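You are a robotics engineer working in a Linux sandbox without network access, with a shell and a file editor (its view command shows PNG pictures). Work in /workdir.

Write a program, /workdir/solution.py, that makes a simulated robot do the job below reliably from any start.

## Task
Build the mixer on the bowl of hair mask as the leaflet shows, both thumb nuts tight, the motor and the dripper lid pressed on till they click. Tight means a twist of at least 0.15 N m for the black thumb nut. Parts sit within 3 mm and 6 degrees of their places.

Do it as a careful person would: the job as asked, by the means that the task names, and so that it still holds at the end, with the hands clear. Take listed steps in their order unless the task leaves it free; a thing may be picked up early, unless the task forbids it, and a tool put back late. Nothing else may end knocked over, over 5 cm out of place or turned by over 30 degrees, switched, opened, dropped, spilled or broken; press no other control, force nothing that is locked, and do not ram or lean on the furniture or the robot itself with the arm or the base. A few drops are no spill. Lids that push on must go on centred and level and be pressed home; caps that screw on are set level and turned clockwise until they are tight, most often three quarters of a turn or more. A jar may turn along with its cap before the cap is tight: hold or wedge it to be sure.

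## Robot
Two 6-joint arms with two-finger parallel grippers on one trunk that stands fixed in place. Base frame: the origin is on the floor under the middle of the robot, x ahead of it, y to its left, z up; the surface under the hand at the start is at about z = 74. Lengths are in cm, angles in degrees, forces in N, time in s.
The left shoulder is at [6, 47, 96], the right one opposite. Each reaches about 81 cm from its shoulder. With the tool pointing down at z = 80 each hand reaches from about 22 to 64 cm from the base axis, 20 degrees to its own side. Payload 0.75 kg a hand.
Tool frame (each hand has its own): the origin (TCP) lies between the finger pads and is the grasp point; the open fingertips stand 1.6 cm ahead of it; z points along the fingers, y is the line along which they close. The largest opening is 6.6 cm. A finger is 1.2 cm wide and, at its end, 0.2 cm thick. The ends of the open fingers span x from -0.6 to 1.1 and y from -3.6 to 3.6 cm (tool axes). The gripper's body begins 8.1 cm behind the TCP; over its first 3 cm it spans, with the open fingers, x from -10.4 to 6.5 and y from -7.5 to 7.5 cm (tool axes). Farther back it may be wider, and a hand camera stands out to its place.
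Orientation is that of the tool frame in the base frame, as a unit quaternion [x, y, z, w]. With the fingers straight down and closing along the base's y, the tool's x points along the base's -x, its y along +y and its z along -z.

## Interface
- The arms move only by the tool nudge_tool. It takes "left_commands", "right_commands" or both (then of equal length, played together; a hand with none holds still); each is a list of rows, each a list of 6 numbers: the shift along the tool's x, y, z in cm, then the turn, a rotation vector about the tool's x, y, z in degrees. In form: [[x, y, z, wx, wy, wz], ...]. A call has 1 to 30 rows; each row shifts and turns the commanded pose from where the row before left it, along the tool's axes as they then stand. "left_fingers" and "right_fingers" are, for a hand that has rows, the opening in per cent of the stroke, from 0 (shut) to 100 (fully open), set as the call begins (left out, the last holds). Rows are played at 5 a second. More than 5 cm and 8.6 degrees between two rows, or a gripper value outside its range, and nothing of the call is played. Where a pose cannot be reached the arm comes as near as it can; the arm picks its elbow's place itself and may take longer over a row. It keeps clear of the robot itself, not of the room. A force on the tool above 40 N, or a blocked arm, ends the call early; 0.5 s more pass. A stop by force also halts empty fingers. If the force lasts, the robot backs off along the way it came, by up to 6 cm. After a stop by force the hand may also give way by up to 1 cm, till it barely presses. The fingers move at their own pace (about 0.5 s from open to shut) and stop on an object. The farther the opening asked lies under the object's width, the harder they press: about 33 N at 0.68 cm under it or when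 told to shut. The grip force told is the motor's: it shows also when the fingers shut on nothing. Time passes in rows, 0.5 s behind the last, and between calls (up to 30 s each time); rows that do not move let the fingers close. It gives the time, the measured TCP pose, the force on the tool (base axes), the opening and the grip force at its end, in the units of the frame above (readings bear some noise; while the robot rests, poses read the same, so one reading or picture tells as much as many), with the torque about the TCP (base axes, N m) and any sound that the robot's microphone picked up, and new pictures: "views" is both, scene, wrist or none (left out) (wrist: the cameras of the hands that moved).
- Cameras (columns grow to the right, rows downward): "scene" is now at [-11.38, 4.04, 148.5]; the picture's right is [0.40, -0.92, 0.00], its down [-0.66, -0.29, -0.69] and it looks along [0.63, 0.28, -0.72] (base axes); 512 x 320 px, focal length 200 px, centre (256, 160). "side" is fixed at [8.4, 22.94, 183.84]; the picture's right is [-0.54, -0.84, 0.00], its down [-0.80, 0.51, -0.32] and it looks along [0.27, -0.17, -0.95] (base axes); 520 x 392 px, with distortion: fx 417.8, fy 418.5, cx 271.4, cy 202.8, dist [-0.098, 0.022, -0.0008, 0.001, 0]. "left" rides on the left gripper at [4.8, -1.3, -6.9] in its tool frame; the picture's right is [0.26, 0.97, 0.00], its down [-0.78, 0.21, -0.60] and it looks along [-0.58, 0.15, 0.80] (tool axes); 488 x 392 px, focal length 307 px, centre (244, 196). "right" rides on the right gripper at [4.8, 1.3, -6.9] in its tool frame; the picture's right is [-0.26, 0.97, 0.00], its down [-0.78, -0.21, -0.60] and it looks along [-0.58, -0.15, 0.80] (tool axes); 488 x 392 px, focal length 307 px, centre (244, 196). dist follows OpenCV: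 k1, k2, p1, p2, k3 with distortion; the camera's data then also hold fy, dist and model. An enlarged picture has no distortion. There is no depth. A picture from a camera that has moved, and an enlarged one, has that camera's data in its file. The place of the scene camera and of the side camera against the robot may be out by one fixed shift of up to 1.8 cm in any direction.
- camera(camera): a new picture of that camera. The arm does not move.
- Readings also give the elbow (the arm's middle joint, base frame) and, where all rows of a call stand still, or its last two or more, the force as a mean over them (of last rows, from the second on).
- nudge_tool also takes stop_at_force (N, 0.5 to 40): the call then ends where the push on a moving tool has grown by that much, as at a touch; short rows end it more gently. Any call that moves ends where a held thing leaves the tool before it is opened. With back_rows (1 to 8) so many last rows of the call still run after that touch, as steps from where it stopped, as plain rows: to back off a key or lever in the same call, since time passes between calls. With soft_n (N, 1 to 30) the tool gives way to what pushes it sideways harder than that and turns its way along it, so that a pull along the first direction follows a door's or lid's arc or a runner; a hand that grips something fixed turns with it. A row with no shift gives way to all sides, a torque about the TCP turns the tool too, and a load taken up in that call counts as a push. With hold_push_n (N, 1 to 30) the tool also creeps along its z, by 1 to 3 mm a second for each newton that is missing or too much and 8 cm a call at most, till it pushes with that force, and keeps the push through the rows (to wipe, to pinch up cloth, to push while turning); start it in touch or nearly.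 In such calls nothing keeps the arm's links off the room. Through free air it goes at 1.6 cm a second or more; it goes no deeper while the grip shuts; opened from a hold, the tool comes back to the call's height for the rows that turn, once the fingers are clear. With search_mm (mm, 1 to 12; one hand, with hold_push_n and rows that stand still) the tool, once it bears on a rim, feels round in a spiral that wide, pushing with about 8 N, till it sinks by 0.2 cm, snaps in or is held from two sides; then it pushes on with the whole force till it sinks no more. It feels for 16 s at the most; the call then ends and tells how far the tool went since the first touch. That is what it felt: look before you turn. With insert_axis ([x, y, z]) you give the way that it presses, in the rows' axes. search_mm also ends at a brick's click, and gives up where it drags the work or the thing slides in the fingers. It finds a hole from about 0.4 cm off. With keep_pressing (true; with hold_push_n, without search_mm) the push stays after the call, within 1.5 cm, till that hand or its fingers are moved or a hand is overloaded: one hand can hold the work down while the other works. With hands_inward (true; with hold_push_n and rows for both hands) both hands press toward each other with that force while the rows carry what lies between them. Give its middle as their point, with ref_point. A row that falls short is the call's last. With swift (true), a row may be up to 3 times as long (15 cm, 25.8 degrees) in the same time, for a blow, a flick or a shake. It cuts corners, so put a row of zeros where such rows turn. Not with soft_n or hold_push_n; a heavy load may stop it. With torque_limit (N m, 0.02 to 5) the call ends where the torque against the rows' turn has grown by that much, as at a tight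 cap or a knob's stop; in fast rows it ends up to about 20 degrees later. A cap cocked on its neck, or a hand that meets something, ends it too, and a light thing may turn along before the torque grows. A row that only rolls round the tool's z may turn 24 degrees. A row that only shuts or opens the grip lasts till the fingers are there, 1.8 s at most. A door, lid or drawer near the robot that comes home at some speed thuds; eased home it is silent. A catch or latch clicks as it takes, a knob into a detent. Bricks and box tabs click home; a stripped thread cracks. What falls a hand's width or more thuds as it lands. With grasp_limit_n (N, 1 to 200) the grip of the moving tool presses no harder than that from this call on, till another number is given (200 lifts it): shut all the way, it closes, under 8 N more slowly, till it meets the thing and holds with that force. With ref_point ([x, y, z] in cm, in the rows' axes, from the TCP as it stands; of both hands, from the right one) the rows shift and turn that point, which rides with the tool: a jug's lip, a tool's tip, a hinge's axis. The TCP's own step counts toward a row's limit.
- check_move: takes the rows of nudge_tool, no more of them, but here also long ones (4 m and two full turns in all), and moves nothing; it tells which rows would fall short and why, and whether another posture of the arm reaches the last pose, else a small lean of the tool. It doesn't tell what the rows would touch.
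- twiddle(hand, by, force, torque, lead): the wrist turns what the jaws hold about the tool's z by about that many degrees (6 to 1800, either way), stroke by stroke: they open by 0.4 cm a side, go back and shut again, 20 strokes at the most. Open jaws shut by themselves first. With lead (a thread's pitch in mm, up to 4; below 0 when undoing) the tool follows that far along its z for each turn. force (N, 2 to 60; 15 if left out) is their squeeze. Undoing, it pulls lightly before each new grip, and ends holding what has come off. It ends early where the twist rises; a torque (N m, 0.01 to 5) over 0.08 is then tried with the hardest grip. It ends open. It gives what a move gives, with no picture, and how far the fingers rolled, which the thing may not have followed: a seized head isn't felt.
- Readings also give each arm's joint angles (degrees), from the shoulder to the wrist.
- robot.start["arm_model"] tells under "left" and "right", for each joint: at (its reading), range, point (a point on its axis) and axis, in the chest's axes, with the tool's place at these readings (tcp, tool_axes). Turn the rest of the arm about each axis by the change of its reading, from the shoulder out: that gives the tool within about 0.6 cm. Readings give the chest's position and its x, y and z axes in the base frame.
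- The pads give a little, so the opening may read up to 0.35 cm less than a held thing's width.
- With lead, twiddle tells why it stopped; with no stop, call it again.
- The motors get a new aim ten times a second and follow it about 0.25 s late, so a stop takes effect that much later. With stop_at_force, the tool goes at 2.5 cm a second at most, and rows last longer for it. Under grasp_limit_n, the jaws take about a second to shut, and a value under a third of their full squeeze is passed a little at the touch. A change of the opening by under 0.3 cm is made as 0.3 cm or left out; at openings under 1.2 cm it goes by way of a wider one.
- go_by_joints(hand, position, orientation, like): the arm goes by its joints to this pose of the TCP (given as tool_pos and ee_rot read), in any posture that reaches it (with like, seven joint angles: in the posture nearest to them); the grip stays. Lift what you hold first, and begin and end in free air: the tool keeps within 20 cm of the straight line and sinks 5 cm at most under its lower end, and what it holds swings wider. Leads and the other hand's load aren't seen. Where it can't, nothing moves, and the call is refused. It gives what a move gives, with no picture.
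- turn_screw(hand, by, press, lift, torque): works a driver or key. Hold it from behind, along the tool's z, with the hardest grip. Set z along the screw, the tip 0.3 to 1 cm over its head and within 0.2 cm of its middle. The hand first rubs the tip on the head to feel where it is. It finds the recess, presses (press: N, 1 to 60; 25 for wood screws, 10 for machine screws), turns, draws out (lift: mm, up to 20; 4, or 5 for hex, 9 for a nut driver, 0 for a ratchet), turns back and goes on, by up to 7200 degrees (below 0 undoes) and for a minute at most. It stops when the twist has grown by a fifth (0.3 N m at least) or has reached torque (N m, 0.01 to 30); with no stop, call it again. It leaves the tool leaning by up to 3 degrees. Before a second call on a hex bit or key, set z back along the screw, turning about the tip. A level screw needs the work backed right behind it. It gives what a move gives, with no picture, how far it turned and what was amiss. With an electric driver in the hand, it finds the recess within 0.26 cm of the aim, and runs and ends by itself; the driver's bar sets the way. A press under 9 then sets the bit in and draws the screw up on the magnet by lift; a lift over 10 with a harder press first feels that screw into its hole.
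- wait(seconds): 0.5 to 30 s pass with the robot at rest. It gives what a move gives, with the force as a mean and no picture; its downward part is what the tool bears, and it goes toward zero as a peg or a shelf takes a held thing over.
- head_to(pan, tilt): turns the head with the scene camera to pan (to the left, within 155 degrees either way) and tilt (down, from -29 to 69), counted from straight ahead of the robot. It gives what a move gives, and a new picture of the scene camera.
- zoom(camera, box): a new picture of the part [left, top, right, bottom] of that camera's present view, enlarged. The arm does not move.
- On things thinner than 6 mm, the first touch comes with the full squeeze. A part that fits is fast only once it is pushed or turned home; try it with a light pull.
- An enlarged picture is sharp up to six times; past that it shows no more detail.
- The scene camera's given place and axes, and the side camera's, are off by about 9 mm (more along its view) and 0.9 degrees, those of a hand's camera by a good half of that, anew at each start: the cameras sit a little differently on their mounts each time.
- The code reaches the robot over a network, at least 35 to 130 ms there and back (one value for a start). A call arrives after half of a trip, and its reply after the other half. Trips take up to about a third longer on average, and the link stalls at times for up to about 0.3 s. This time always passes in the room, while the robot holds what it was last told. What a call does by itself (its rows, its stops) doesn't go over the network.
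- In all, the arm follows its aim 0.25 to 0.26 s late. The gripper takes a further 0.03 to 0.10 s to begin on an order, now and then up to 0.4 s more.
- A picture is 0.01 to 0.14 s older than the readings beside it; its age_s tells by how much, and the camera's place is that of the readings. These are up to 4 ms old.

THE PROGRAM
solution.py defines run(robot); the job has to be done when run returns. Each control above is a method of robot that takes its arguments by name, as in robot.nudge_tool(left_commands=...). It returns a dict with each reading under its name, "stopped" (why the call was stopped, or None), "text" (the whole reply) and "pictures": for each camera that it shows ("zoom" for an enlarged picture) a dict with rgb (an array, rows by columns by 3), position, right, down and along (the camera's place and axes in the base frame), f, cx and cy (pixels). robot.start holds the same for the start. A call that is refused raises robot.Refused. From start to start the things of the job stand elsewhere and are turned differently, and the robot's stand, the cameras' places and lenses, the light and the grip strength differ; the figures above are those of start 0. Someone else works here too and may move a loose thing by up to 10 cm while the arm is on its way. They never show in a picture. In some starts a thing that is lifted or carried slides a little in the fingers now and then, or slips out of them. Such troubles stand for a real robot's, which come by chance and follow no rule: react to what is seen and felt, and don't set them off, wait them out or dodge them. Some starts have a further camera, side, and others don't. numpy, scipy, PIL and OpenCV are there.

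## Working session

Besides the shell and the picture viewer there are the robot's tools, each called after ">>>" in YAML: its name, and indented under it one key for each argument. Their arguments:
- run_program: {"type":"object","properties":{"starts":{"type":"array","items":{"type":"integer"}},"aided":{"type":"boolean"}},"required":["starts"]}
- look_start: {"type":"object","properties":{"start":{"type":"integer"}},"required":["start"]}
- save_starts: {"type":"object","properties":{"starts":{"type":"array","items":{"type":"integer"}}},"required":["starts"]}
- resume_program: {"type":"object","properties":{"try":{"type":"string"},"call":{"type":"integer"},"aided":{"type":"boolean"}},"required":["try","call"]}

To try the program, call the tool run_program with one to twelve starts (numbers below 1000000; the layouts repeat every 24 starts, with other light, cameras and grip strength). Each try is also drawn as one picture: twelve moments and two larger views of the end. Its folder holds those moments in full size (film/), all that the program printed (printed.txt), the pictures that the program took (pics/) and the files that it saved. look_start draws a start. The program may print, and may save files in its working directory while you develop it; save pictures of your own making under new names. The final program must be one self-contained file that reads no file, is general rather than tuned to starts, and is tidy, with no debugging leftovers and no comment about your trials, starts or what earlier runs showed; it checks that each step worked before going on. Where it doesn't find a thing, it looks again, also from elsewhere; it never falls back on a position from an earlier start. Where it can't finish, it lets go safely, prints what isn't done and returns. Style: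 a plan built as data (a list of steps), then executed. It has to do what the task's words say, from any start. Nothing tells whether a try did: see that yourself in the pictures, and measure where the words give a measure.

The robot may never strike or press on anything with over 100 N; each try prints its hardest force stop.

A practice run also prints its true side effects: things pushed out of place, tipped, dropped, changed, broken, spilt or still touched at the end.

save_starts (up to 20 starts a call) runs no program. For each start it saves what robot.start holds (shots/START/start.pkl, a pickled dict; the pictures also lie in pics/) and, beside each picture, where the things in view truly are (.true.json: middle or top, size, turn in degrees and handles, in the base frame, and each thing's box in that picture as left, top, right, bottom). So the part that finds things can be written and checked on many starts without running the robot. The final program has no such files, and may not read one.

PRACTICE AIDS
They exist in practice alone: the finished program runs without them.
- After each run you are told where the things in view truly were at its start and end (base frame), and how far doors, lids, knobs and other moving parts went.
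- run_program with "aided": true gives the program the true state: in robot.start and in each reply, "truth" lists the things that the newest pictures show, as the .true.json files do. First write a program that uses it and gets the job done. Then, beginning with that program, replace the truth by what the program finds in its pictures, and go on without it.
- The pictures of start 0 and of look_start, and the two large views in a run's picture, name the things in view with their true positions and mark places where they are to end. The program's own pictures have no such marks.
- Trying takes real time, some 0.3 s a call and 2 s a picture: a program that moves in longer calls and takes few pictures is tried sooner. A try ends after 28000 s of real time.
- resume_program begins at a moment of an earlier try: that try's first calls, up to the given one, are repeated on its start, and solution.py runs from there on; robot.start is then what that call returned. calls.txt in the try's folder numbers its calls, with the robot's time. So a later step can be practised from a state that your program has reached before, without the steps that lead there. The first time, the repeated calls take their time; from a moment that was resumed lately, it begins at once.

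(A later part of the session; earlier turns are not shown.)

```bash
cd /workdir && wc -l src/*.py && cat src/k_fit.py
```

```text
   128 src/a_base.py
   199 src/b_solids.py
   151 src/c_parts.py
   225 src/d_view.py
   147 src/e_belief.py
   266 src/f_arm.py
   134 src/g_grips.py
   103 src/h_spot.py
   261 src/h_table.py
   211 src/h_takestock.py
   193 src/i_ways.py
   183 src/j_hands.py
   299 src/k_fit.py
   277 src/m_job.py
  2777 total
# ---------------------------------------------------------------- fitting a part

PROBES = np.vstack([ring(0.12, 4, 45), ring(0.22, 8), ring(0.34, 8, 22)])
STEP_DOWN = 0.45
PLAINLY = 0.3       # the score of a match that leaves no doubt
THREAD = 0.72       # how far above its seat a nut takes the thread
PITCH = 0.1
NUT_DEPTH = TIP + 0.6
NUT_GAP = 3.4
SWING = 156.0       # how far the hand rolls to either side in a stroke
SNUG = 0.12         # readings of the twist (N m), which hold some friction too
TIGHT = 0.25
WELL_TIGHT = 0.33
PLAY = 12.0         # how far the lid can turn either way on the bowl
DRAGGED = (-PLAY, -8.0)   # and where a tight nut leaves it


def seat_error(thing, seat):
    """How far a part is from a frame in the room: sideways, upward and in angle."""
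    miss = inverse(seat) @ thing.frame
    return length(miss[:2, 3]), float(miss[2, 3]), max(tilt_of(miss), abs(yaw_of(miss)) * thing.kind.keyed)


def check_seat(bench, arm, thing, proud=0.0):
    """Makes sure that a part sits where it belongs, or at most so much higher."""
    def sits():
        aside, above, angle = seat_error(thing, thing.parent.frame @ thing.seat)
        return aside < 0.5 and above < proud + 0.3 and angle < 6

    bench.look(arm, thing.parent, [other for other in bench.kin(thing.parent) if other is not thing])
    if (bench.look(arm, thing) or 0) < PLAINLY or not sits():
        bench.inspect(arm, thing, 2, PLAINLY)
        if not sits():
            raise Mishap(f"the {thing.kind.name} does not sit right")


class Descent:
    """The way of a held part down on to its seat."""

    def __init__(self, bench, arm, step, base, seat):
        self.bench, self.arm, self.step, self.base, self.seat = bench, arm, step, base, seat
        self.thing, self.aside = arm.load, np.zeros(2)

    def __enter__(self):
        self.bench.park(self.arm.mate)
        self.bench.travel(self.arm, self.arm.solve(self.tool(self.step.entry + 2)))
        return self

    def __exit__(self, *_):
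        """A part that is still in the hand is drawn straight up and clear."""
        if self.arm.load and self.height < self.step.entry + 0.5:
            self.arm.glide(shift(z=self.step.entry + 1.2 - self.height) @ self.arm.frame, 0.2, free=False)

    def tool(self, height):
        place = self.base.frame @ self.seat @ shift(z=height)
        if self.step.guide:
            shaft = self.bench.fitted[self.step.guide].frame
            top = carry(shaft, (0, 0, min(carry(inverse(shaft), place[:3, 3])[2], BEATER.shape.hull[:, 2].max())))
            place = shift(*(top - place[:3, 3])[:2] * np.clip((height - 0.6) / (self.step.entry - 1.2), 0, 1)) @ place
        return shift(*self.aside) @ place @ inverse(self.thing.local)

    @property
    def height(self):
        return seat_error(self.thing, self.base.frame @ self.seat)[1]

    def hover(self, height, within=0.04):
        self.arm.glide(self.tool(height))
        self.arm.settle(self.tool(height), self.thing.local[:3, 3], within)

    def line_up(self):
        bench, arm = self.bench, self.arm
        self.hover(self.step.entry + 2.0, 0.1)
        check_load(bench, arm)
        if bench.look(arm, self.base, bench.kin(self.base)) == 0:
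            raise Lost(self.base)
        if np.isinf(strain(arm.solve(self.tool(0)))) or length(difference(self.tool(self.step.entry + 2.0), arm.frame)[:3]) > 2:
            raise Mishap(f"the {self.thing.kind.name} is not over its place")
        self.hover(self.step.entry + 0.3)

    def sink(self, height):
        """Goes down toward a height, and tells whether the way was free."""
        stopped = self.arm.glide(self.tool(height), 0.15, free=False)
        return not stopped and self.height - height < (0.25 if self.arm.push > 5.5 else 0.8)

    def feel_down(self, end=0.0):
        """Lowers the part step by step. Where it is held up, lifts it a little and tries again a hair to the side."""
        probes, aim = list(PROBES), self.height
        while self.height > end + 0.15:
            aim = max(min(aim, self.height) - STEP_DOWN, min(end - 0.2, aim - 0.15))
            if not self.sink(aim):
                aim = self.height
                if aim < max(end + 0.28, self.step.slides):
                    break
                self.arm.glide(self.tool(aim + 0.3), 0.3, free=False)
                if not probes:
                    raise Mishap(f"the {self.thing.kind.name} does not go on")
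                self.aside = probes.pop(0)
                self.arm.settle(self.tool(aim + 0.2), self.thing.local[:3, 3], 0.04, 2)

    def check_entered(self, play):
        """Makes sure that the part has found its way, and has not just given way in the fingers."""
        check_load(self.bench, self.arm)
        self.bench.look(self.arm, self.base, self.bench.kin(self.base))
        aside, _, angle = seat_error(self.thing, self.base.frame @ self.seat)
        if aside > play or angle > 12:
            raise Mishap(f"the {self.thing.kind.name} has missed its place")

    def release(self):
        self.arm.glide(self.tool(self.height), 0.2, free=False)
        height = self.height
        let_go(self.arm, parent=self.base)
        self.thing.local = shift(z=-max(height, 0) * 0.7 - min(height, 0)) @ self.thing.local
        self.thing.loosen((0, 0, 0.4 * max(height, 0)), 0)
        self.arm.glide(self.arm.frame @ shift(z=-BACK), 0.4, free=False)


def lay(descent):
    descent.line_up()
    if descent.step.slides:
        descent.feel_down(descent.step.entry - 1.5)
        descent.check_entered(0.5)
    descent.feel_down()
    descent.sink(max(descent.height - 0.55, -0.25))
    descent.release()


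def press_till_click(arm, tool, point, forces):
    """Presses down harder and harder, unless the fingers slip. Tells whether a click was heard."""
    def clicked():
        return "snap" in arm.heard or "click" in arm.heard

    for force in forces:
        if clicked() or arm.frame[2, 3] < tool[2, 3] - 0.6 or arm.press(tool, -UP, force, point):
            break
    return clicked()


def snap_on(descent):
    arm, thing = descent.arm, descent.thing
    descent.line_up()
    arm.heard = ""
    descent.feel_down(0.12)
    thing.clicked = press_till_click(arm, descent.tool(0.1), thing.local[:3, 3], (10, 15, 19, 23, 26, 29))
    descent.release()


def press_home(bench, step):
    """Presses a part that has not clicked yet with the fingertips, from above."""
    thing = bench.fitted[step.base]
    if not thing.clicked:
        bench.inspect(bench.left, thing)
        gap, top = thing.kind.face
        holds = np.array([shift(0.34 + 0.5 * np.sign(pitch), 0, TIP + 0.3) @ turn(1, 180 + pitch) @ shift(z=-top) @ SPINS
                          for pitch in (0, 12, -12, 24, -24)])
        arm, hold, width = easiest(bench, thing, Grips(holds, np.full(5, gap - 2 * LEEWAY), np.array([0, 0.3, 0.3, 0.8, 0.8])))
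        reach_for(bench, arm, thing, hold, width)
        arm.heard, tool = "", arm.frame @ shift(z=0.3)
        thing.clicked = press_till_click(arm, tool, (0, 0, TIP), (8, 20, 26, 30, 33, 36, 40, 45))
        arm.glide(tool @ shift(z=-BACK), 0.3, free=False)
        check_seat(bench, arm, thing)
        if not thing.clicked:
            raise Mishap(f"no click of the {thing.kind.name} was heard")


def holds_nut(arm):
    return 1.6 < arm.gap < 2.5


def tighten(arm):
    """Bears down and turns on in small steps while the twist grows. Gives the greatest mean of two readings in a row."""
    last, twists = 0.0, [0.0]
    while arm.rolled < SWING + 8 and twists[-1] < WELL_TIGHT and (len(twists) < 7 or max(twists[-4:]) > max(twists[:-4]) + 0.03):
        onward = linkage(arm.mirror, arm.aim)[-1] @ shift(z=np.clip((11 - arm.push) / 35, -0.1, 0.2)) @ turn(2, 3)
        if arm.send([postures(arm.mirror, onward)], rest=4) or not holds_nut(arm):
            break
        twists.append((last + arm.twist) / 2)
        last = arm.twist
    return max(twists)


def over_nut(arm, nut, height):
    """The posture in which the hand takes a nut on its stud, rolled back for a stroke."""
    joints = arm.solve(nut.parent.frame @ nut.seat @ shift(z=height + NUT_DEPTH) @ turn(1, 180))
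    return np.r_[joints[:5], -arm.mirror * SWING]


def stroke(arm, tool, height, snug=False):
    """Turns a nut as far as the wrist goes, or till it resists. Gives its new height and the twist."""
    arm.press(tool, -UP, 7, PAD)
    twist = tighten(arm) if snug else 0.0
    for _ in range(12):
        if twist < SNUG and holds_nut(arm) and arm.rolled < SWING - 5:
            stopped = arm.roll(SWING - arm.rolled, 24 if height > 0.3 else 7, torque_limit=0.1)
            twist = tighten(arm) if holds_nut(arm) and (stopped or arm.twist > SNUG) else 0.0
    return max(height - PITCH * (arm.rolled + SWING) / 360, 0), twist


def leave_nut(arm, nut, lid, height):
    """Eases off and opens the fingers. They stay round the nut, with their tips clear of the cover."""
    nut.attach(lid, nut.seat @ shift(z=height), doubt((0.02, 0.02, 0.2), 1.0))
    lid.loosen((0.08, 0.08, 0.01), (0.1, 0.1, 2.5))
    arm.send([arm.lead(arm.joints)], 0.5, 2, gap=NUT_GAP)
    sunk = arm.tool_at(over_nut(arm, nut, height))[2, 3] - arm.frame[2, 3]
    if sunk > 0.1:
        arm.glide(shift(z=sunk + 0.1) @ arm.frame, 0.3, free=False)


def start_nut(descent):
    """Sets a nut on its stud and gives it a first turn. From then on it must not be lifted: the lid would come along."""
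    arm, nut = descent.arm, descent.thing
    descent.seat = descent.seat @ turn(2, SWING + arm.rolled)
    arm.roll(-SWING - arm.rolled)
    descent.line_up()
    descent.sink(THREAD - 0.1)
    descent.check_entered(0.25)
    arm.load = None
    height, _ = stroke(arm, descent.tool(THREAD), THREAD)
    leave_nut(arm, nut, descent.base, height)
    nut.loosen((0.1, 0.1, 0.2), 2.0)
    withdraw(arm, NUT_GAP)


def tighten_nut(bench, step):
    """Runs a nut down its stud stroke by stroke, and turns it tight."""
    nut, lid, twist, enough = bench.fitted[step.base], bench.fitted["lid"], 0.0, TIGHT
    arm = min(bench.arms, key=lambda arm: strain(over_nut(arm, nut, BACK)))
    bench.park(arm.mate)
    bench.travel(arm, over_nut(arm, nut, BACK), NUT_GAP)
    bench.look(arm, lid, bench.all(COVER))
    if not bench.look(arm, nut):
        bench.inspect(arm, nut)
        bench.travel(arm, over_nut(arm, nut, BACK), NUT_GAP)
    height = float(np.clip((nut.local - nut.seat)[2, 3], 0, THREAD))
    arm.glide(arm.tool_at(over_nut(arm, nut, height)), 0.3)
    for _ in range(14):
        tool = arm.tool_at(over_nut(arm, nut, height))
        arm.settle(tool, PAD, 0.08, 2)
        arm.fingers(0)
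        if not holds_nut(arm):
            break
        height, twist = stroke(arm, tool, height, twist >= SNUG or height < 0.1)
        held = holds_nut(arm)
        leave_nut(arm, nut, lid, height)
        if twist >= enough or not held:
            break
        enough = max(enough - 0.015 * (twist >= SNUG), 0.2)
        arm.roll(-SWING - arm.rolled)
        bench.look(arm, nut, bench.all(COVER))
    withdraw(arm, NUT_GAP)
    nut.loosen((0.02, 0.02, 0.3), 0.1)
    lid.loosen((0.1, 0.1, 0.01), (0.1, 0.1, 3))
    check_seat(bench, arm, nut)
    bench.dragged = True
    if twist < enough:
        raise Mishap("the thumb nut does not get tight")


def lid_askew(bench, likely):
    """How far the lid is turned on the bowl, given a likely range. The bowl's own turn shows in the beaters' hubs, through the glass."""
    bowl, lid, arm = bench.bowl, bench.fitted["lid"], bench.left
    bench.inspect(arm, bench.fitted["cover"])
    askew = yaw_of(inverse(lid.seat) @ lid.local)
    slip = turn(2, np.clip(askew, *likely) - askew)
    bowl.local, lid.local = bowl.local @ slip.T, slip @ lid.local
    spread, seen = np.zeros(Belief.SIZE), 0
    spread[bowl.slot][5], spread[lid.slot][5] = 3.0, -3.0
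    bench.belief.cov += np.outer(spread, spread)
    for _ in bench.tour(arm, carry(bowl.frame, 3 * UP), 26, 4, 22):
        bench.look(arm, lid, [bench.fitted["cover"]])
        view = bench.snap(arm, bench.all(BEATER))
        for beater in bench.all(BEATER):
            lean = turn_between(UP, carry(lid.local @ inverse(lid.seat) @ beater.seat, 8 * UP) - carry(beater.seat, 1.5 * UP))
            upright = shift(*beater.seat[:3, 3]) @ turn(2, yaw_of(beater.local))
            beater.attach(bowl, nudged(upright, np.r_[0, 0, 0, lean], carry(upright, 1.5 * UP)), doubt(0.02, (2, 2, 30)))
            seen += bool(bench.measure(arm.camera, view, beater, 0.28))
        if seen >= 2:
            break
    return yaw_of(inverse(lid.seat) @ lid.local)


def square_lid(bench, step):
    """Tightening drags the lid round on the bowl; takes what stands on it and turns it back."""
    lid, handle = bench.fitted["lid"], bench.fitted[step.base]
    for attempt in range(4):
        likely, bench.dragged = DRAGGED if bench.dragged else (-PLAY, PLAY), False
        if abs(lid_askew(bench, likely)) < (2.5 if handle.kind is COVER and attempt < 2 else 4):
            return
        if attempt < 3:
            arm, hold, width = easiest(bench, handle, grips_of(handle.kind))
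            reach_for(bench, arm, handle, hold, width)
            arm.fingers(0)
            goal = bench.bowl.frame @ lid.seat @ inverse(lid.frame) @ arm.frame
            arm.glide(goal, 0.1, free=False)
            arm.glide(goal)
            withdraw(arm, opening(width))
            lid.attach(bench.bowl, lid.seat, doubt((0.15, 0.15, 0.05), (0.3, 0.3, 3.0)))
    raise Mishap("the lid stays askew")
```

```bash
cd /workdir && cat src/m_job.py
```

```text
# ---------------------------------------------------------------- the job


def stud_strain(bench, frame):
    """How awkward it is to turn the nuts, were the bowl at this frame."""
    tools = np.array([[frame @ shift(*xy, z) @ turn(1, 180) for z in (15, 19.5)] for xy in STUDS])
    return np.min([strain(arm.solve(tools) * (1, 1, 1, 1, 1, 0)).max(1) for arm in bench.arms], 0).max()


def draw_bowl_near(bench, step):
    """Where the hands can't get straight over the nuts, draws the bowl nearer by its rim."""
    bowl = bench.bowl
    for _ in range(3):
        if stud_strain(bench, bowl.frame) < 0.4:
            return
        bench.inspect(bench.left, bowl)
        others = [t.body for t in bench.things if t.root is not bowl]
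        wall = np.array([(*xy, z, 0.3) for radius, z in ((6.1, 0.4), (6.5, 2.5), (7, 5), (7.5, 8.5)) for xy in ring(radius, 48)])
        options = []
        for way in (shift(x, y) for x in np.arange(-20, 0.1, 1.0) for y in np.arange(-10, 14.1, 1.0)):
            if (way @ bowl.frame)[0, 3] > 37 and stud_strain(bench, shift(0.7, -0.7) @ way @ bowl.frame) < 0.3:
                sweep = np.array([shift(*share * way[:3, 3]) @ bowl.frame for share in (0.25, 0.5, 0.75, 1)])
                room = room_for(spread_balls(sweep, wall), others, 2.0).min()
                options += [(length(way[:3, 3]) - 1.5 * room, way)] * bool(room > 0.3)
        if not options:
            raise Mishap("there is no room to draw the bowl nearer")
        way = min(options, key=lambda option: option[0])[1]
        side = turn(2, np.degrees(np.arctan2(way[1, 3], way[0, 3])) - yaw_of(bowl.frame)) @ shift(7.5, 0, 8.4)
        holds = inverse(np.array([side @ turn(1, 180 + lean) @ turn(2, np.array([90, -90])) for lean in (6, 13, 20)]))
        onward = reach_costs(bench, bench.left, bowl, holds, np.full(3, 1.2), way @ bowl.frame, 1.0)
        arm, hold, width = easiest(bench, bowl, Grips(holds, np.full(3, 1.2), np.array([0, 0.4, 1.0])), onward)
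        reach_for(bench, arm, bowl, hold, width)
        arm.fingers(0)
        start = arm.frame
        arm.glide(way @ start, 0.12, free=False)
        bowl.local = shift(*(arm.frame - start)[:2, 3]) @ bowl.local
        bowl.loosen((0.5, 0.5, 0.01), (0.01, 0.01, 8))
        arm.relax()
        withdraw(arm, opening(width))
        bench.inspect(arm, bowl, 2)
    if stud_strain(bench, bowl.frame) >= 0.4:
        raise Mishap("the bowl stays too far away")


def put_away(bench, arm):
    """Frees a hand. The drip pin would roll, so it goes back into its holder where that can be done."""
    thing, board = arm.load, bench.boards[0]
    if thing.kind is PIN:
        step = Step("drip pin put away", None, seats=(PIN_IN_HOLDER,), entry=5.6, slides=3.3)
        with suppress(Mishap):
            check_load(bench, arm)
            move, seat = Ways(bench, thing, step, board).next_move(arm)
            if move == "fit":
                with Descent(bench, arm, step, board, seat) as descent:
                    lay(descent)
                thing.attach(None, thing.frame, doubt(0.3, 2.0))
                return
    if arm.load:
        put_down(bench, arm)
    else:
        lose(bench, thing)


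def hook_nearer(bench, thing):
    """Puts the drip pin into the hole of a part that no hand gets at, and slides the part to a better place."""
    pin, corners = bench.all(PIN)[0], carry(thing.frame, thing.kind.shape.hull)
    seat = inverse(thing.frame) @ shift(*thing.centre[:2], corners[:, 2].min() + 0.5)
    with bring(bench, pin, Step("hook", None, seats=(seat,), entry=np.ptp(corners[:, 2]) - 0.5, slant=70), thing) as descent:
        arm = descent.arm
        way = slide_way(bench, arm, thing, descent.tool(0))
        descent.line_up()
        descent.feel_down()
        start = arm.frame
        arm.glide(way @ start, 0.15, free=False)
        thing.local = shift(*(arm.frame - start)[:2, 3]) @ thing.local
        thing.stir(0.3, 20.0)
    put_away(bench, arm)


def fetch_nearer(bench, thing):
    """Gets a part that no good grip reaches to where the hands have more choice."""
    holed = thing.kind in (NUT, BUSH, ORANGE, BLUE, CAP, DRIPPER) and abs(wrap(tilt_of(thing.frame), 180)) < 12
    try:
        grip = rough_grip(bench, thing)
    except Mishap:
        if not holed:
            raise
        grip = None
    if holed and (grip is None or len(thing.failed_grips) % 3 == 2):
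        hook_nearer(bench, thing)
    else:
        lift_nearer(bench, thing, *grip)


def bring(bench, thing, step, base):
    """Takes a part from where it lies to the hand that can fit it. Gives the descent that is left to do."""
    if thing.missing:
        search(bench, thing)
    ways = None
    for _ in range(8):
        arm = next((arm for arm in bench.arms if arm.load), None)
        if arm is None:
            arm = bench.left if thing.centre[1] > 3 else bench.right
            bench.park(arm.mate)
            if thing.parent is None:
                identify(bench, arm, thing)
            else:
                bench.inspect(arm, thing, 2)
            lift = max(thing.kind.lift, step.entry + 0.5 if thing.parent else 0)
            ways = Ways(bench, thing, step, base)
            grip = ways.first_grip(lift)
            if grip is None:
                fetch_nearer(bench, thing)
                continue
            arm, hold, width = grip
            pick(bench, arm, thing, hold, width, lift)
        ways = ways or Ways(bench, thing, step, base)
        move, target = ways.next_move(arm)
        if move == "fit":
            return Descent(bench, arm, step, base, target)
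        {"stage": stage, "pass": hand_over}[move](bench, arm, target)
    raise Mishap(f"the {thing.kind.name} does not get to its place")


def mount(bench, step):
    """Fetches a part and puts it on its seat."""
    spare = [thing for thing in bench.all(step.kind) if thing not in bench.fitted.values()]
    thing = min(spare, key=lambda t: (t.parent is None, t.missing, t.tries, length(t.centre - bench.bowl.centre)))
    thing.tries += 1
    if not any(arm.load for arm in bench.arms):
        bench.park(bench.right)
        bench.inspect(bench.left, bench.fitted[step.base])
    with bring(bench, thing, step, bench.fitted[step.base]) as descent:
        thing.seat = descent.seat
        step.finish(descent)
    check_seat(bench, descent.arm, thing, step.proud)
    bench.fitted[step.name] = thing
    if step.kind is LID and thing.seat[0, 0] < 0:
        bench.fitted["beater 1"], bench.fitted["beater 2"] = bench.fitted["beater 2"], bench.fitted["beater 1"]


@dataclass
class Step:
    name: str
    action: object
    base: str = "bowl"    # the fitted part that carries the new one, or that the step works on
    kind: Kind = None
    seats: tuple = ()     # the new part's frame in its base's; either one where there are two
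    entry: float = 0.0    # how far above its seat it first may touch
    finish: object = lay
    proud: float = 0.0    # how far above its seat it may stay for now
    slant: float = 110    # the greatest angle between the hand and the part's axis
    guide: str = ""       # the shaft that it slides down on
    slides: float = 0.0   # from how far above its seat it slides home by itself
    tries: int = 8
    vital: bool = True    # the work can't go on without it


PLAN = [
    Step("survey of the bench", survey, tries=3),
    Step("bowl within reach", draw_bowl_near, tries=1, vital=False),
    *[Step(f"beater {n}", mount, "bowl", BEATER, (shift(*xy, 1.3),), 2.5) for n, xy in enumerate(SHAFTS, 1)],
    Step("bowl within reach, with the beaters out of its way", draw_bowl_near, tries=3, vital=False),
    Step("lid", mount, "bowl", LID, (shift(z=9.3), shift(z=9.3) @ turn(2, 180)), 3.8),
    *[Step(f"bush {n}", mount, "lid", BUSH, (shift(*xy, -0.49),), 3.0, guide=f"beater {n}") for n, xy in enumerate(SHAFTS, 1)],
    *[Step(f"orange gear {n}", mount, "lid", ORANGE, (shift(*xy, 0.91),), 1.6, guide=f"beater {n}") for n, xy in enumerate(SHAFTS, 1)],
    Step("blue gear", mount, "lid", BLUE, (shift(*DRIVE, 0.9),), 2.4),
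    Step("cover", mount, "lid", COVER, (shift(),), 4.2, proud=0.1),
    Step("thumb nut 1", mount, "lid", NUT, (shift(*STUDS[0], 3.26),), 0.9, start_nut, THREAD, 5),
    Step("thumb nut 1 tight", tighten_nut, "thumb nut 1", tries=4),
    Step("thumb nut 2", mount, "lid", NUT, (shift(*STUDS[1], 3.26),), 0.9, start_nut, THREAD, 5),
    Step("thumb nut 2 tight", tighten_nut, "thumb nut 2", tries=4),
    Step("thumb nut 1 still tight", tighten_nut, "thumb nut 1", tries=3, vital=False),
    Step("lid square on the bowl", square_lid, "cover", tries=2, vital=False),
    Step("motor", mount, "cover", MOTOR, (shift(*DRIVE, 3.26),), 1.6, snap_on, 0.2, 50),
    Step("motor clicked", press_home, "motor", tries=2, vital=False),
    Step("dripper", mount, "lid", DRIPPER, (shift(*SPOUT, -1.2),), 1.2),
    Step("dripper lid", mount, "dripper", CAP, (shift(z=5.7),), 0.5, snap_on, 0.2, 50),
    Step("dripper lid clicked", press_home, "dripper lid", tries=2, vital=False),
    Step("drip pin", mount, "dripper lid", PIN, (shift(z=1.5 - 5.52),), 5.6, slant=95, slides=3.3),
    Step("lid still square", square_lid, "motor", tries=2, vital=False),
]


def take_back(bench, thing):
    """Counts a part as not fitted any more."""
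    for name in [name for name, fitted in bench.fitted.items() if fitted is thing is not bench.bowl]:
        del bench.fitted[name]
        bench.done.discard(name)


def lose(bench, thing):
    """Gives a thing up as missing, unless fitted parts ride on it that would hide it. A clicked lid goes with its dripper."""
    capped = [cap for cap in bench.all(CAP) if cap.clicked and cap in bench.fitted.values()]
    thing = thing.parent if thing in capped else thing
    if all(t.parent is not thing or t.kind is BEATER or t in capped for t in bench.fitted.values()):
        for rider in bench.things:
            if rider.parent is thing and rider not in bench.fitted.values():
                lose(bench, rider)
        fallen = shift(z=TABLE_Z - carry(thing.frame, thing.kind.shape.hull)[:, 2].min()) @ thing.frame
        thing.false_places.append(fallen[:2, 3])
        thing.attach(None, fallen, doubt(1.0, 10.0))
        thing.missing = True
        take_back(bench, thing)


def back_off(bench, arm):
    """Takes a hand out of a tight place, upward or backward."""
    for _ in range(2):
        ways = np.array([arm.joints, arm.raised(arm.joints, 4), arm.solve(arm.frame @ shift(z=-4))])
        halves = bench.clearance(arm, (ways + arm.joints) / 2, limit=1.5)
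        room = np.where(np.isfinite(strain(ways)), bench.clearance(arm, ways, limit=1.5) + halves, -np.inf)
        if room.argmax():
            arm.follow([ways[room.argmax()]], 0.3, free=False)


def recover(bench, mishap, start_anew):
    """Gets the hands clear after a mishap, and finds again what was lost."""
    for arm in sorted(bench.arms, key=lambda arm: bool(arm.load)):
        thing = arm.load
        if thing:
            arm.fingers(0)
            if arm.gap < 0.2:
                let_go(arm, opening(arm.width))
                lose(bench, thing)
        back_off(bench, arm)
    for arm in bench.arms:
        if arm.load and start_anew:
            with suppress(Mishap):
                put_away(bench, arm)
    lost = mishap.thing if isinstance(mishap, Lost) and mishap.thing.parent not in bench.arms else None
    if lost and lost.root is not bench.bowl:
        lose(bench, lost)
    if lost or start_anew or any(thing.missing for thing in bench.things):
        view = overlook(bench)
        if not follow_bowl(bench, view) and lost and not lost.missing:
            lose(bench, lost)
        review(bench, bench.head, view)
    if bench.bowl.missing:
        search(bench, bench.bowl)


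def execute(bench, plan):
    """Works through the plan, always at the first step that isn't done. Gives the names of the steps that failed."""
    setbacks, passed_over = Counter(), []
    while todo := [step for step in plan if step.name not in bench.done and step.name not in passed_over]:
        step = todo[0]
        try:
            for arm in bench.arms:
                if arm.load and arm.load.kind is not step.kind:
                    put_away(bench, arm)
            step.action(bench, step)
            bench.done.add(step.name)
        except (Mishap, bench.robot.Refused) as mishap:
            print(f"{step.name}: {mishap}")
            setbacks[step.name] += 1
            with suppress(Mishap, bench.robot.Refused):
                recover(bench, mishap, setbacks[step.name] % 3 == 0)
            if setbacks[step.name] >= step.tries:
                if step.vital:
                    break
                passed_over.append(step.name)
        for dripper in bench.all(DRIPPER):
            if tilt_of(dripper.local) > 7:
                take_back(bench, dripper)
    return [step.name for step in plan if step.name not in bench.done]


def run(robot):
    bench = Bench(robot)
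    undone = execute(bench, PLAN)
    for arm in bench.arms:
        with suppress(Mishap, robot.Refused):
            if arm.load:
                put_away(bench, arm)
            bench.park(arm)
    print("Not done: " + ", ".join(undone) if undone else "The mixer is built.")
```

```bash
cd /workdir && cat src/f_arm.py && cat src/j_hands.py
```

```text
# ---------------------------------------------------------------- an arm

LOWEST = np.array([-100.0, -60.0, 20.0, -168.0, 12.0, -168.0])
HIGHEST = np.array([150.0, 69.6, 150.0, 168.0, 123.0, 168.0])
FRICTION = np.array([0.135, 0.2, 0.15, 0.15, 0.16, 0.135])   # degrees by which each joint trails its aim
BINDING = np.array([0, 0.53, 0.53, 0, 0, 0])                 # and so much more for each degree that it sags
SAG = np.array([[0, 0.0097, 0, 0, 0, 0],                     # degrees to the centimetre of lever: of the elbow,
                [0, 0.0097, 0.0075, 0, 0, 0],                # the wrist
                [0, 0.0097, 0.0075, 0.044, 0.02, 0]])        # and the hand
STIFFNESS = np.array([43.0, 265.0, 227.0, 10.4, 37.0, 10.4])   # N m to the radian
FLANGE = shift(20) @ turn(1, 90)
UPPER_ARM = np.hypot(6, 30)
REACH = 58.0   # from the shoulder to the wrist, with the elbow not quite straight
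STILL = [0.0] * 6


def linkage(mirror, joints):
    """Frames of the six joints and of the tool, for one posture or a stack of them."""
    q = np.moveaxis(joints, -1, 0)
    waist = shift(6, -47 * mirror, 96) @ turn(2, mirror * q[0])
    shoulder = waist @ turn(1, q[1])
    elbow = shoulder @ shift(6, 0, 30) @ turn(1, q[2] - 90)
    forearm = elbow @ shift(30) @ turn(0, mirror * q[3])
    wrist = forearm @ turn(1, q[4])
    roll = wrist @ turn(0, mirror * q[5])
    return waist, shoulder, elbow, forearm, wrist, roll, roll @ FLANGE


def postures(mirror, tools):
    """Joint angles that give the tool frames. Where a frame is too far, the elbow comes out straight."""
    x, y, z = np.moveaxis(tools[..., :3, 3] - 20 * tools[..., :3, 2] - (6, -47 * mirror, 96), -1, 0)
    heading, span = np.degrees(np.arctan2(y, x)), np.sqrt(x * x + y * y + z * z)
    lift = np.degrees(np.arccos(np.clip((UPPER_ARM ** 2 + span ** 2 - 900) / (2 * UPPER_ARM * span), -1, 1)))
    fold = np.degrees(np.arccos(np.clip((UPPER_ARM ** 2 + 900 - span ** 2) / (60 * UPPER_ARM), -1, 1)))
    kink = np.degrees(np.arctan2(6, 30))
    shoulder, elbow = np.degrees(np.arctan2(np.hypot(x, y), z)) - lift - kink, 180 - fold + kink
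    rest = turn(1, 90 - shoulder - elbow) @ turn(2, -heading) @ tools @ turn(1, -90)
    forearm, roll = np.arctan2(rest[..., 1, 0], -rest[..., 2, 0]), np.arctan2(rest[..., 0, 1], rest[..., 0, 2])
    wrist = np.arccos(np.clip(rest[..., 0, 0], -1, 1))
    return np.stack([mirror * heading, shoulder, elbow, *np.degrees([mirror * forearm, wrist, mirror * roll])], -1)


def strain(joints):
    """How awkward each posture is; infinite beyond the joints' ranges or with the wrist at the trunk."""
    waist, shoulder, elbow = np.radians(np.moveaxis(joints[..., :3], -1, 0))
    wrist_x = 6 + np.cos(waist) * (6 * np.cos(shoulder) + 30 * np.sin(shoulder) + 30 * np.sin(shoulder + elbow))
    room = np.minimum(joints - LOWEST, HIGHEST - joints) / (20, 10, 25, 25, 22, 25)
    room = np.concatenate([room, (wrist_x[..., None] - 22.5) / 5], -1)
    cost = 2 * (np.maximum(1 - room, 0) ** 2).sum(-1) + (joints[..., 3] / 120) ** 2 + (joints[..., 5] / 400) ** 2
    return np.where(room.min(-1) > 0, cost, np.inf)


def overhang(joints):
    """How far the hand stands out to the side of the forearm, from 0 to 1. The more it does, the less true the readings are."""
    return abs(np.sin(np.radians(joints[3])) * np.sin(np.radians(joints[4]))) ** 3


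def camera_frame(picture):
    u, _, v = np.linalg.svd(np.array([picture["right"], picture["down"], picture["along"]], float).T)
    return make_frame(u @ v, picture["position"])


class Arm(Node):
    """An arm as the node of its true tool frame: its six unknowns are the errors of its joints' readings."""

    def __init__(self, robot, belief, side):
        self.robot, self.side, self.mirror = robot, side, 1 if side == "right" else -1
        self.belief, self.slot, self.errors = belief, belief.enrol(self), np.zeros(6)
        belief.reset(self, np.diag([1.0, 1.2, 1.2, 2.5, 2.0, 3.0]) ** 2)
        self.foot = shift(6, -47 * self.mirror, 96)
        self.parent = Node(belief, None, self.foot, doubt(0.2, 0.2))
        self.note(robot.start)
        self.aim, self.droop, self.load = self.joints.copy(), np.zeros(6), None
        self.adrift, self.heard, self.mate = True, "", None
        self.lens = inverse(linkage(self.mirror, self.joints)[-1]) @ camera_frame(robot.start["pictures"][side])
        self.camera = Node(belief, self, self.lens, doubt(0.4, 0.45))

    # where it is

    def note(self, reply):
        tool = make_frame(Rotation.from_quat(reply[self.side + "_ee_rot"]).as_matrix(), reply[self.side + "_tool_pos"])
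        self.joints, self.gap = postures(self.mirror, tool), float(reply[self.side + "_finger_gap"])
        self.reply = reply

    def note_picture(self, picture):
        self.joints = postures(self.mirror, camera_frame(picture) @ inverse(self.lens))

    def correct(self, change):
        self.errors = self.errors + change

    def links(self, joints):
        stand = self.parent.local @ inverse(self.foot)
        return [stand @ frame for frame in linkage(self.mirror, joints + self.errors)]

    def tool_at(self, joints):
        return self.links(joints)[-1]

    def solve(self, tools):
        return postures(self.mirror, self.foot @ inverse(self.parent.local) @ tools) - self.errors

    @property
    def frame(self):
        return self.tool_at(self.joints)

    @property
    def body(self):
        return hand_shape(round(self.gap, 1)), self.frame

    def hinges(self, joints):
        """The axes of the joints, and a point on each."""
        links = np.array(self.links(joints)[:6])
        return links[np.arange(6), :3, [2, 1, 1, 0, 1, 0]] * np.where([1, 0, 0, 1, 0, 1], self.mirror, 1)[:, None], links[:, :3, 3]

    def own_motion(self, pivot):
        axes, points = self.hinges(self.joints)
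        return np.vstack([np.radians(cross(axes, pivot - points)).T, axes.T])

    def limb_balls(self, joints):
        """Balls along the upper arm and the forearm."""
        _, shoulder, elbow, wrist = (frame[..., None, :3, 3] for frame in self.links(joints)[:4])
        share = np.linspace(0, 1, 7)[:, None]
        middles = np.concatenate([shoulder + share * (elbow - shoulder), elbow + share * (wrist - elbow)], -2)
        return np.concatenate([middles, np.full(middles.shape[:-1] + (1,), 4.5)], -1)

    def raised(self, joints, height):
        """The posture with the tool so much higher, drawn in as far as the reach asks."""
        tool = shift(z=height) @ self.tool_at(joints)
        wrist = carry(tool, (0, 0, -20)) - self.foot[:3, 3]
        spare = np.sqrt(max(REACH ** 2 - wrist[2] ** 2, 1)) / length(wrist[:2])
        return self.solve(shift(*wrist[:2] * min(spare - 1, 0)) @ tool) if height else joints

    # how it moves

    def call(self, control, **arguments):
        reply = getattr(self.robot, control)(**arguments)
        self.heard += "".join(line for line in reply["text"].splitlines() if line.startswith("heard"))
        self.note(reply)
        self.mate.note(reply)
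        return reply

    def lead(self, joints, way=0.0):
        """The aim that brings the arm to rest in a posture, against its weight and the friction of joints that turn some way."""
        axes, points = self.hinges(joints)
        masses = np.array([points[2], points[4], carry(self.tool_at(joints), (0, 0, -10))])
        sag = (SAG * cross(axes, masses[:, None] - points)[..., 2]).sum(0)
        return joints + self.droop + sag + way * (FRICTION + BINDING * np.abs(sag))

    def rows(self, aims, pace):
        """Rows that lead the commanded pose through the aims, joint by joint in step."""
        corners = np.vstack([self.aim, aims])
        fine = np.vstack([np.linspace(a, b, 20, endpoint=False) for a, b in zip(corners, corners[1:])] + [corners[-1]])
        tools = linkage(self.mirror, fine)[-1]
        steps = inverse(tools[:-1]) @ tools[1:]
        effort = np.maximum.reduce([np.linalg.norm(steps[:, :3, 3], axis=1) / 3.5, np.linalg.norm(vector_of(steps[:, :3, :3]), axis=1) / 6.5,
                                    np.abs(np.diff(fine, axis=0)).max(1) / 12]) / pace
        done = np.r_[0, np.cumsum(effort + 1e-9)]
        share = np.linspace(0, 1, int(np.ceil(1.25 * done[-1])) + 1)[1:]
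        marks = (share - 0.25 * np.sin(2 * np.pi * share) / (2 * np.pi)) * done[-1]
        stops = np.array([np.interp(marks, done, column) for column in fine.T]).T
        tools = linkage(self.mirror, np.vstack([self.aim, stops]))[-1]
        steps = inverse(tools[:-1]) @ tools[1:]
        return np.c_[steps[:, :3, 3], vector_of(steps[:, :3, :3])].tolist()

    def play(self, rows, gap=None, **options):
        """Sends rows. Returns why they were cut short, if they were."""
        if gap is not None:
            options[self.side + "_fingers"] = float(np.clip(100 * gap / STROKE, 0, 100))
        for first in range(0, len(rows), 30):
            self.call("nudge_tool", **{self.side + "_commands": rows[first:first + 30]}, **options)
            if self.reply["stopped"]:
                return self.reply["stopped"]
        return None

    def send(self, aims, pace=1.0, rest=0, **options):
        stopped = self.play(self.rows(aims, pace) + [STILL] * rest, **options)
        self.aim = self.joints if stopped else np.array(aims[-1])
        self.adrift = self.adrift or bool(stopped)
        return stopped

    def follow(self, path, pace=1.0, rest=1, free=True, **options):
        """Goes through postures, with each joint's aim set ahead. In free air it learns what droop is left."""
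        start = at = self.joints
        aims, way = [np.clip(self.aim, self.lead(at, -1.0), self.lead(at, 1.0))], np.zeros(6)
        for joints in path:
            moving = np.abs(joints - at) > 0.04
            way = np.where(moving, np.sign(joints - at), way)
            if len(aims) == 1:
                aims.append(np.where(moving, self.lead(at, 0.8 * way), aims[0]))
            aims.append(np.where(moving, self.lead(joints, way), aims[-1]))
            at = np.where(moving, joints, at)
        stopped = self.send(aims[1:], pace, rest, **options)
        if not stopped and np.abs(at - self.joints).max() > 8:
            self.adrift, stopped = True, "fell short"
        if free and not stopped:
            miss = np.clip(at - self.joints, -0.6, 0.6)
            self.droop += np.where(np.abs(self.joints - start) > 0.1, 0.3, 0.25) * np.abs(way) * miss
        return stopped

    def line(self, goal, step=1.0):
        """Postures along the straight way from where the tool is to a goal frame."""
        start = self.frame
        way = difference(goal, start)
        count = int(max(length(way[:3]) / step, length(way[3:]) / 5)) + 1
        return self.solve(np.array([nudged(start, way * k / count) for k in range(1, count + 1)]))

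    def glide(self, goal, pace=0.5, **options):
        return self.follow(self.line(goal), pace, **options)

    def settle(self, goal, point=(0, 0, 0), within=0.05, tries=3):
        """Corrects the pose until a point of the tool is over its place."""
        droop = self.droop.copy()
        for attempt in range(tries):
            miss = difference(goal, self.frame, point)
            if length(miss[:2]) < within and abs(miss[2]) < 3 * within and length(miss[3:]) < 16 * within:
                break
            self.glide(goal)
            if length(difference(goal, self.frame, point)[:3]) > (1.2 if attempt else 2.0):
                self.droop = droop
                self.relax()
                raise Mishap(f"the {self.side} hand is held up")

    def press(self, goal, way, force, point):
        """Aims at a goal, and so far beyond it that a blocked tool pushes along way with the force (N)."""
        joints = self.solve(goal)
        onward = self.solve(shift(*way) @ goal) - joints
        torque = np.degrees(self.own_motion(carry(self.frame, point))[:3].T) @ way * force / 100
        return self.send([self.lead(joints, np.sign(onward) * (np.abs(onward) > 0.1)) + np.degrees(torque / STIFFNESS)], 0.25, 1)

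    def roll(self, degrees, step=24.0, rest=0, **options):
        """Turns the hand about its own axis, clockwise for positive degrees."""
        count = int(np.ceil(abs(degrees) / step))
        stopped = self.play([STILL] * ("gap" in options) + [[0, 0, 0, 0, 0, degrees / count]] * count + [STILL] * rest, **options)
        self.aim = self.joints if stopped else self.aim + np.r_[0, 0, 0, 0, 0, self.mirror * degrees]
        self.adrift = self.adrift or bool(stopped)
        return stopped

    @property
    def rolled(self):
        return self.mirror * self.joints[5]

    def relax(self):
        return self.send([self.lead(self.joints)], 0.5)

    def anchor(self):
        """After a stop the commanded pose is not known exactly: sets it anew. For free air only."""
        if self.adrift:
            tool = linkage(self.mirror, self.joints)[-1]
            self.aim, self.adrift = self.joints, False
            with suppress(self.robot.Refused):
                self.call("go_by_joints", hand=self.side, position=tool[:3, 3].tolist(), like=np.insert(self.joints, 2, 0).tolist(),
                          orientation=Rotation.from_matrix(tool[:3, :3]).as_quat().tolist())

    @property
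    def push(self):
        """The upward force on the tool."""
        return self.reply[self.side + "_force"][2]

    @property
    def twist(self):
        """The torque against a clockwise turn of a hand that points down."""
        return self.reply[self.side + "_ft_torque"][2]

    def fingers(self, gap, **options):
        return self.play([STILL] * 3, gap, **options)


# ---------------------------------------------------------------- taking, passing and setting down

MEETING_POINTS = ((32, -6, 102), (36, -12, 100), (28, 0, 106), (36, -4, 110))


def unspun(thing, like):
    """The thing's frame, turned about its own axis to lie like another frame, unless its turn matters."""
    return thing.frame if thing.kind.keyed else thing.frame @ turn(2, yaw_of(inverse(thing.frame) @ like))


def close_on(arm, thing, width):
    arm.fingers(0)
    if not width - 0.55 < arm.gap < width + 0.12:
        withdraw(arm, opening(width))
        thing.loosen(0.5, 8)
        raise Mishap(f"the fingers did not get the {thing.kind.name}")
    take_on(arm, thing, width)


def take_on(arm, thing, width, centred=True):
    """Notes that a thing rides with the hand from now on. The pads centre a round stretch."""
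    local = inverse(arm.frame) @ thing.frame
    handle = carry(local, (*thing.kind.handle, 0))
    between = handle + local[:3, 2] * ((PAD - handle) @ local[:3, 2])
    thing.attach(arm, shift(0, -between[1] * centred) @ local, np.zeros((6, 6)))
    arm.load, arm.width = thing, width
    thing.stir(0.12, 3.0)


def check_load(bench, arm):
    """Makes sure that the hand still has its part, and finds how it lies there."""
    thing = arm.load
    if arm.gap < 0.2:
        let_go(arm, STROKE)
        raise Lost(thing)
    if not any(bench.look(arm, part) for part in [thing, *bench.kin(thing)]):
        raise Mishap(f"the {thing.kind.name} can't be made out in the hand")


def let_go(arm, gap=None, parent=None):
    """Opens the fingers; the thing stays where it is."""
    thing, frame = arm.load, arm.load.frame
    arm.fingers(opening(arm.width) if gap is None else gap)
    arm.load = None
    thing.attach(parent, frame if parent is None else inverse(parent.frame) @ frame, doubt(0.15, 3.0))


def reach_for(bench, arm, thing, hold, width):
    """Brings the open fingers round a thing."""
    planned = thing.frame

    def goal(back=0.0):
        return unspun(thing, planned) @ inverse(hold) @ shift(z=-back)

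    bench.park(arm.mate)
    bench.travel(arm, arm.solve(goal(BACK)), opening(width))
    if not bench.look(arm, thing):
        raise Lost(thing)
    postures = arm.solve(np.array([goal(1.8), goal()]))
    moved = length(difference(thing.frame, planned, thing.kind.shape.centre)[:3])
    if moved > 1.5 or np.isinf(strain(postures)).any() or bench.clearance(arm, postures, without=[thing]).min() < 0:
        raise Mishap(f"the {thing.kind.name} lies otherwise than it seemed")
    arm.glide(goal(1.8))
    arm.settle(goal(1.5), within=0.08)
    arm.glide(goal(), 0.3, free=False)


def withdraw(arm, gap):
    arm.fingers(gap)
    arm.glide(arm.frame @ shift(z=-BACK), 0.4, free=False)


def pick(bench, arm, thing, hold, width, lift):
    thing.failed_grips.append(thing.frame @ inverse(hold))
    reach_for(bench, arm, thing, hold, width)
    close_on(arm, thing, width)
    thing.failed_grips.pop()
    arm.glide(shift(z=lift) @ arm.frame, 0.4, free=False)
    check_load(bench, arm)


def stage(bench, arm, frame):
    """Sets the held part down."""
    thing = arm.load
    bench.park(arm.mate)
    bench.travel(arm, arm.solve(shift(z=LIFT) @ frame @ inverse(thing.local)))
    check_load(bench, arm)
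    tool = frame @ inverse(thing.local)
    arm.settle(shift(z=0.7) @ tool, within=0.1)
    arm.glide(shift(z=-0.15) @ tool, 0.2, free=False)
    let_go(arm)
    thing.attach(None, frame, doubt((0.3, 0.3, 0.05), (1.0, 1.0, 5.0)))
    arm.glide(arm.frame @ shift(z=-BACK), free=False)


def put_down(bench, arm):
    """Lays a part on a free place, if possible in a way in which it rests, and takes it as missing."""
    thing, kind = arm.load, arm.load.kind
    bench.look(arm, thing)
    rests = np.concatenate([frames[::1 + len(frames) // 12] for frames in resting_frames(kind)[not kind.stands:]])
    rests = rests[:, None] @ SPINS[:1 if kind.keyed else None]
    bottom = min(carry(frame, shape.hull)[:, 2].min() for shape, frame in (thing.body, arm.body))
    hanging = SPINS[:, None] @ shift(*-thing.centre[:2], 0.4 - bottom) @ thing.frame
    frames = np.concatenate([rests.reshape(-1, 1, 4, 4), hanging])
    extra = np.r_[np.degrees(np.arccos(np.clip(rests[..., 2, 2], -1, 1))).ravel() / 60, np.full(len(hanging), 20)]
    radius = 0.7 * kind.shape.radius
    spots = free_spots(bench, thing, Kind("room", Shape(rod((0, 0, 0), UP, radius, None))), 6)
    costs = [reach_costs(bench, arm, thing, thing.local @ inverse(frames), np.full(len(frames), arm.width), spot, LIFT)[:, 0] + extra + rank / 2
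             for rank, spot in enumerate(spots)]
    if not spots or np.isinf(np.min(costs)):
        raise Mishap(f"there is no place to lay the {kind.name} down")
    spot, way = cheapest(costs)
    tool = spots[spot] @ frames[way, 0] @ inverse(thing.local)
    bench.park(arm.mate)
    bench.travel(arm, arm.solve(shift(z=LIFT) @ tool))
    planned = carry(tool @ thing.local, kind.shape.hull)[:, 2].min()
    bench.look(arm, thing)
    arm.glide(shift(z=max(planned - carry(tool @ thing.local, kind.shape.hull)[:, 2].min(), 0)) @ tool, 0.2, free=False)
    let_go(arm)
    thing.missing = True
    arm.glide(arm.frame @ shift(z=-BACK), free=False)


def lift_nearer(bench, thing, arm, hold, width):
    """Takes a part with a rough grip, and lays it on a free place."""
    thing.failed_grips.append(thing.frame @ inverse(hold))
    reach_for(bench, arm, thing, hold, width)
    arm.fingers(0)
    if arm.gap > 0.1:
        take_on(arm, thing, width, False)
        thing.stir(0.3, 8.0)
        arm.glide(shift(z=LIFT) @ arm.frame, 0.4, free=False)
        put_down(bench, arm)
    else:
        withdraw(arm, opening(width))
        thing.missing = True
    search(bench, thing)


def meeting(bench, giver, options):
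    """Postures in which the two hands can meet, for the first of the taker's holds that allows it."""
    taker, thing = giver.mate, giver.load
    turns = np.array([turn(2, heading) @ turn(1, 180 - tilt) @ turn(2, roll) for tilt in (15, 40, 65, 90, 115)
                      for heading in giver.mirror * np.arange(30, 151, 30) for roll in range(0, 360, 30)])
    tools = np.concatenate([shift(*(point - carry(frame @ thing.local, thing.kind.shape.centre))) @ frame[None]
                            for point in MEETING_POINTS for frame in turns])
    for hold, width in options:
        others = tools @ thing.local @ inverse(hold)
        mine, theirs = giver.solve(np.array([tools, tools @ shift(z=-5)])), taker.solve(np.array([others, others @ shift(z=-5)]))
        facing = np.maximum(0.5 - taker.mirror * others[:, 1, 2], 0) + np.maximum(0.5 - giver.mirror * tools[:, 1, 2], 0)
        cost = strain(mine).max(0) + strain(theirs).max(0) + 3 * facing
        cost += (np.abs(mine[0] - mine[1]).max(1) / 25) ** 2 + (np.abs(theirs[0] - theirs[1]).max(1) / 25) ** 2
        for k in np.argsort(cost)[:30]:
            balls = np.vstack([spread_balls(tools[k], hand_balls(STROKE)), spread_balls(others[k] @ shift(z=-5), hand_balls(STROKE))])
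            if cost[k] < 4 and room_for(balls, bench.bodies(), 3.0) > 2.5:
                return mine[0, k], hold, width
    raise Mishap(f"the hands find no way to pass the {thing.kind.name}")


def hand_over(bench, giver, options):
    taker, thing = giver.mate, giver.load
    joints, hold, width = meeting(bench, giver, options)
    bench.travel(giver, joints)
    planned = thing.frame

    def goal(back=0.0):
        return unspun(thing, planned) @ inverse(hold) @ shift(z=-back)

    bench.travel(taker, taker.solve(goal(5)), width + AJAR)
    check_load(bench, giver)
    for back in (2.5, 1.2):
        bench.measure(taker.camera, bench.snap(taker, [thing]), thing)
        taker.glide(goal(back))
    taker.settle(goal(1.2), within=0.06)
    taker.glide(goal(), 0.3, free=False)
    close_on(taker, thing, width)
    giver.load = None
    giver.fingers(giver.width + AJAR)
    giver.glide(giver.frame @ shift(z=-5), 0.3, free=False)
    check_load(bench, taker)
    bench.park(giver)
```

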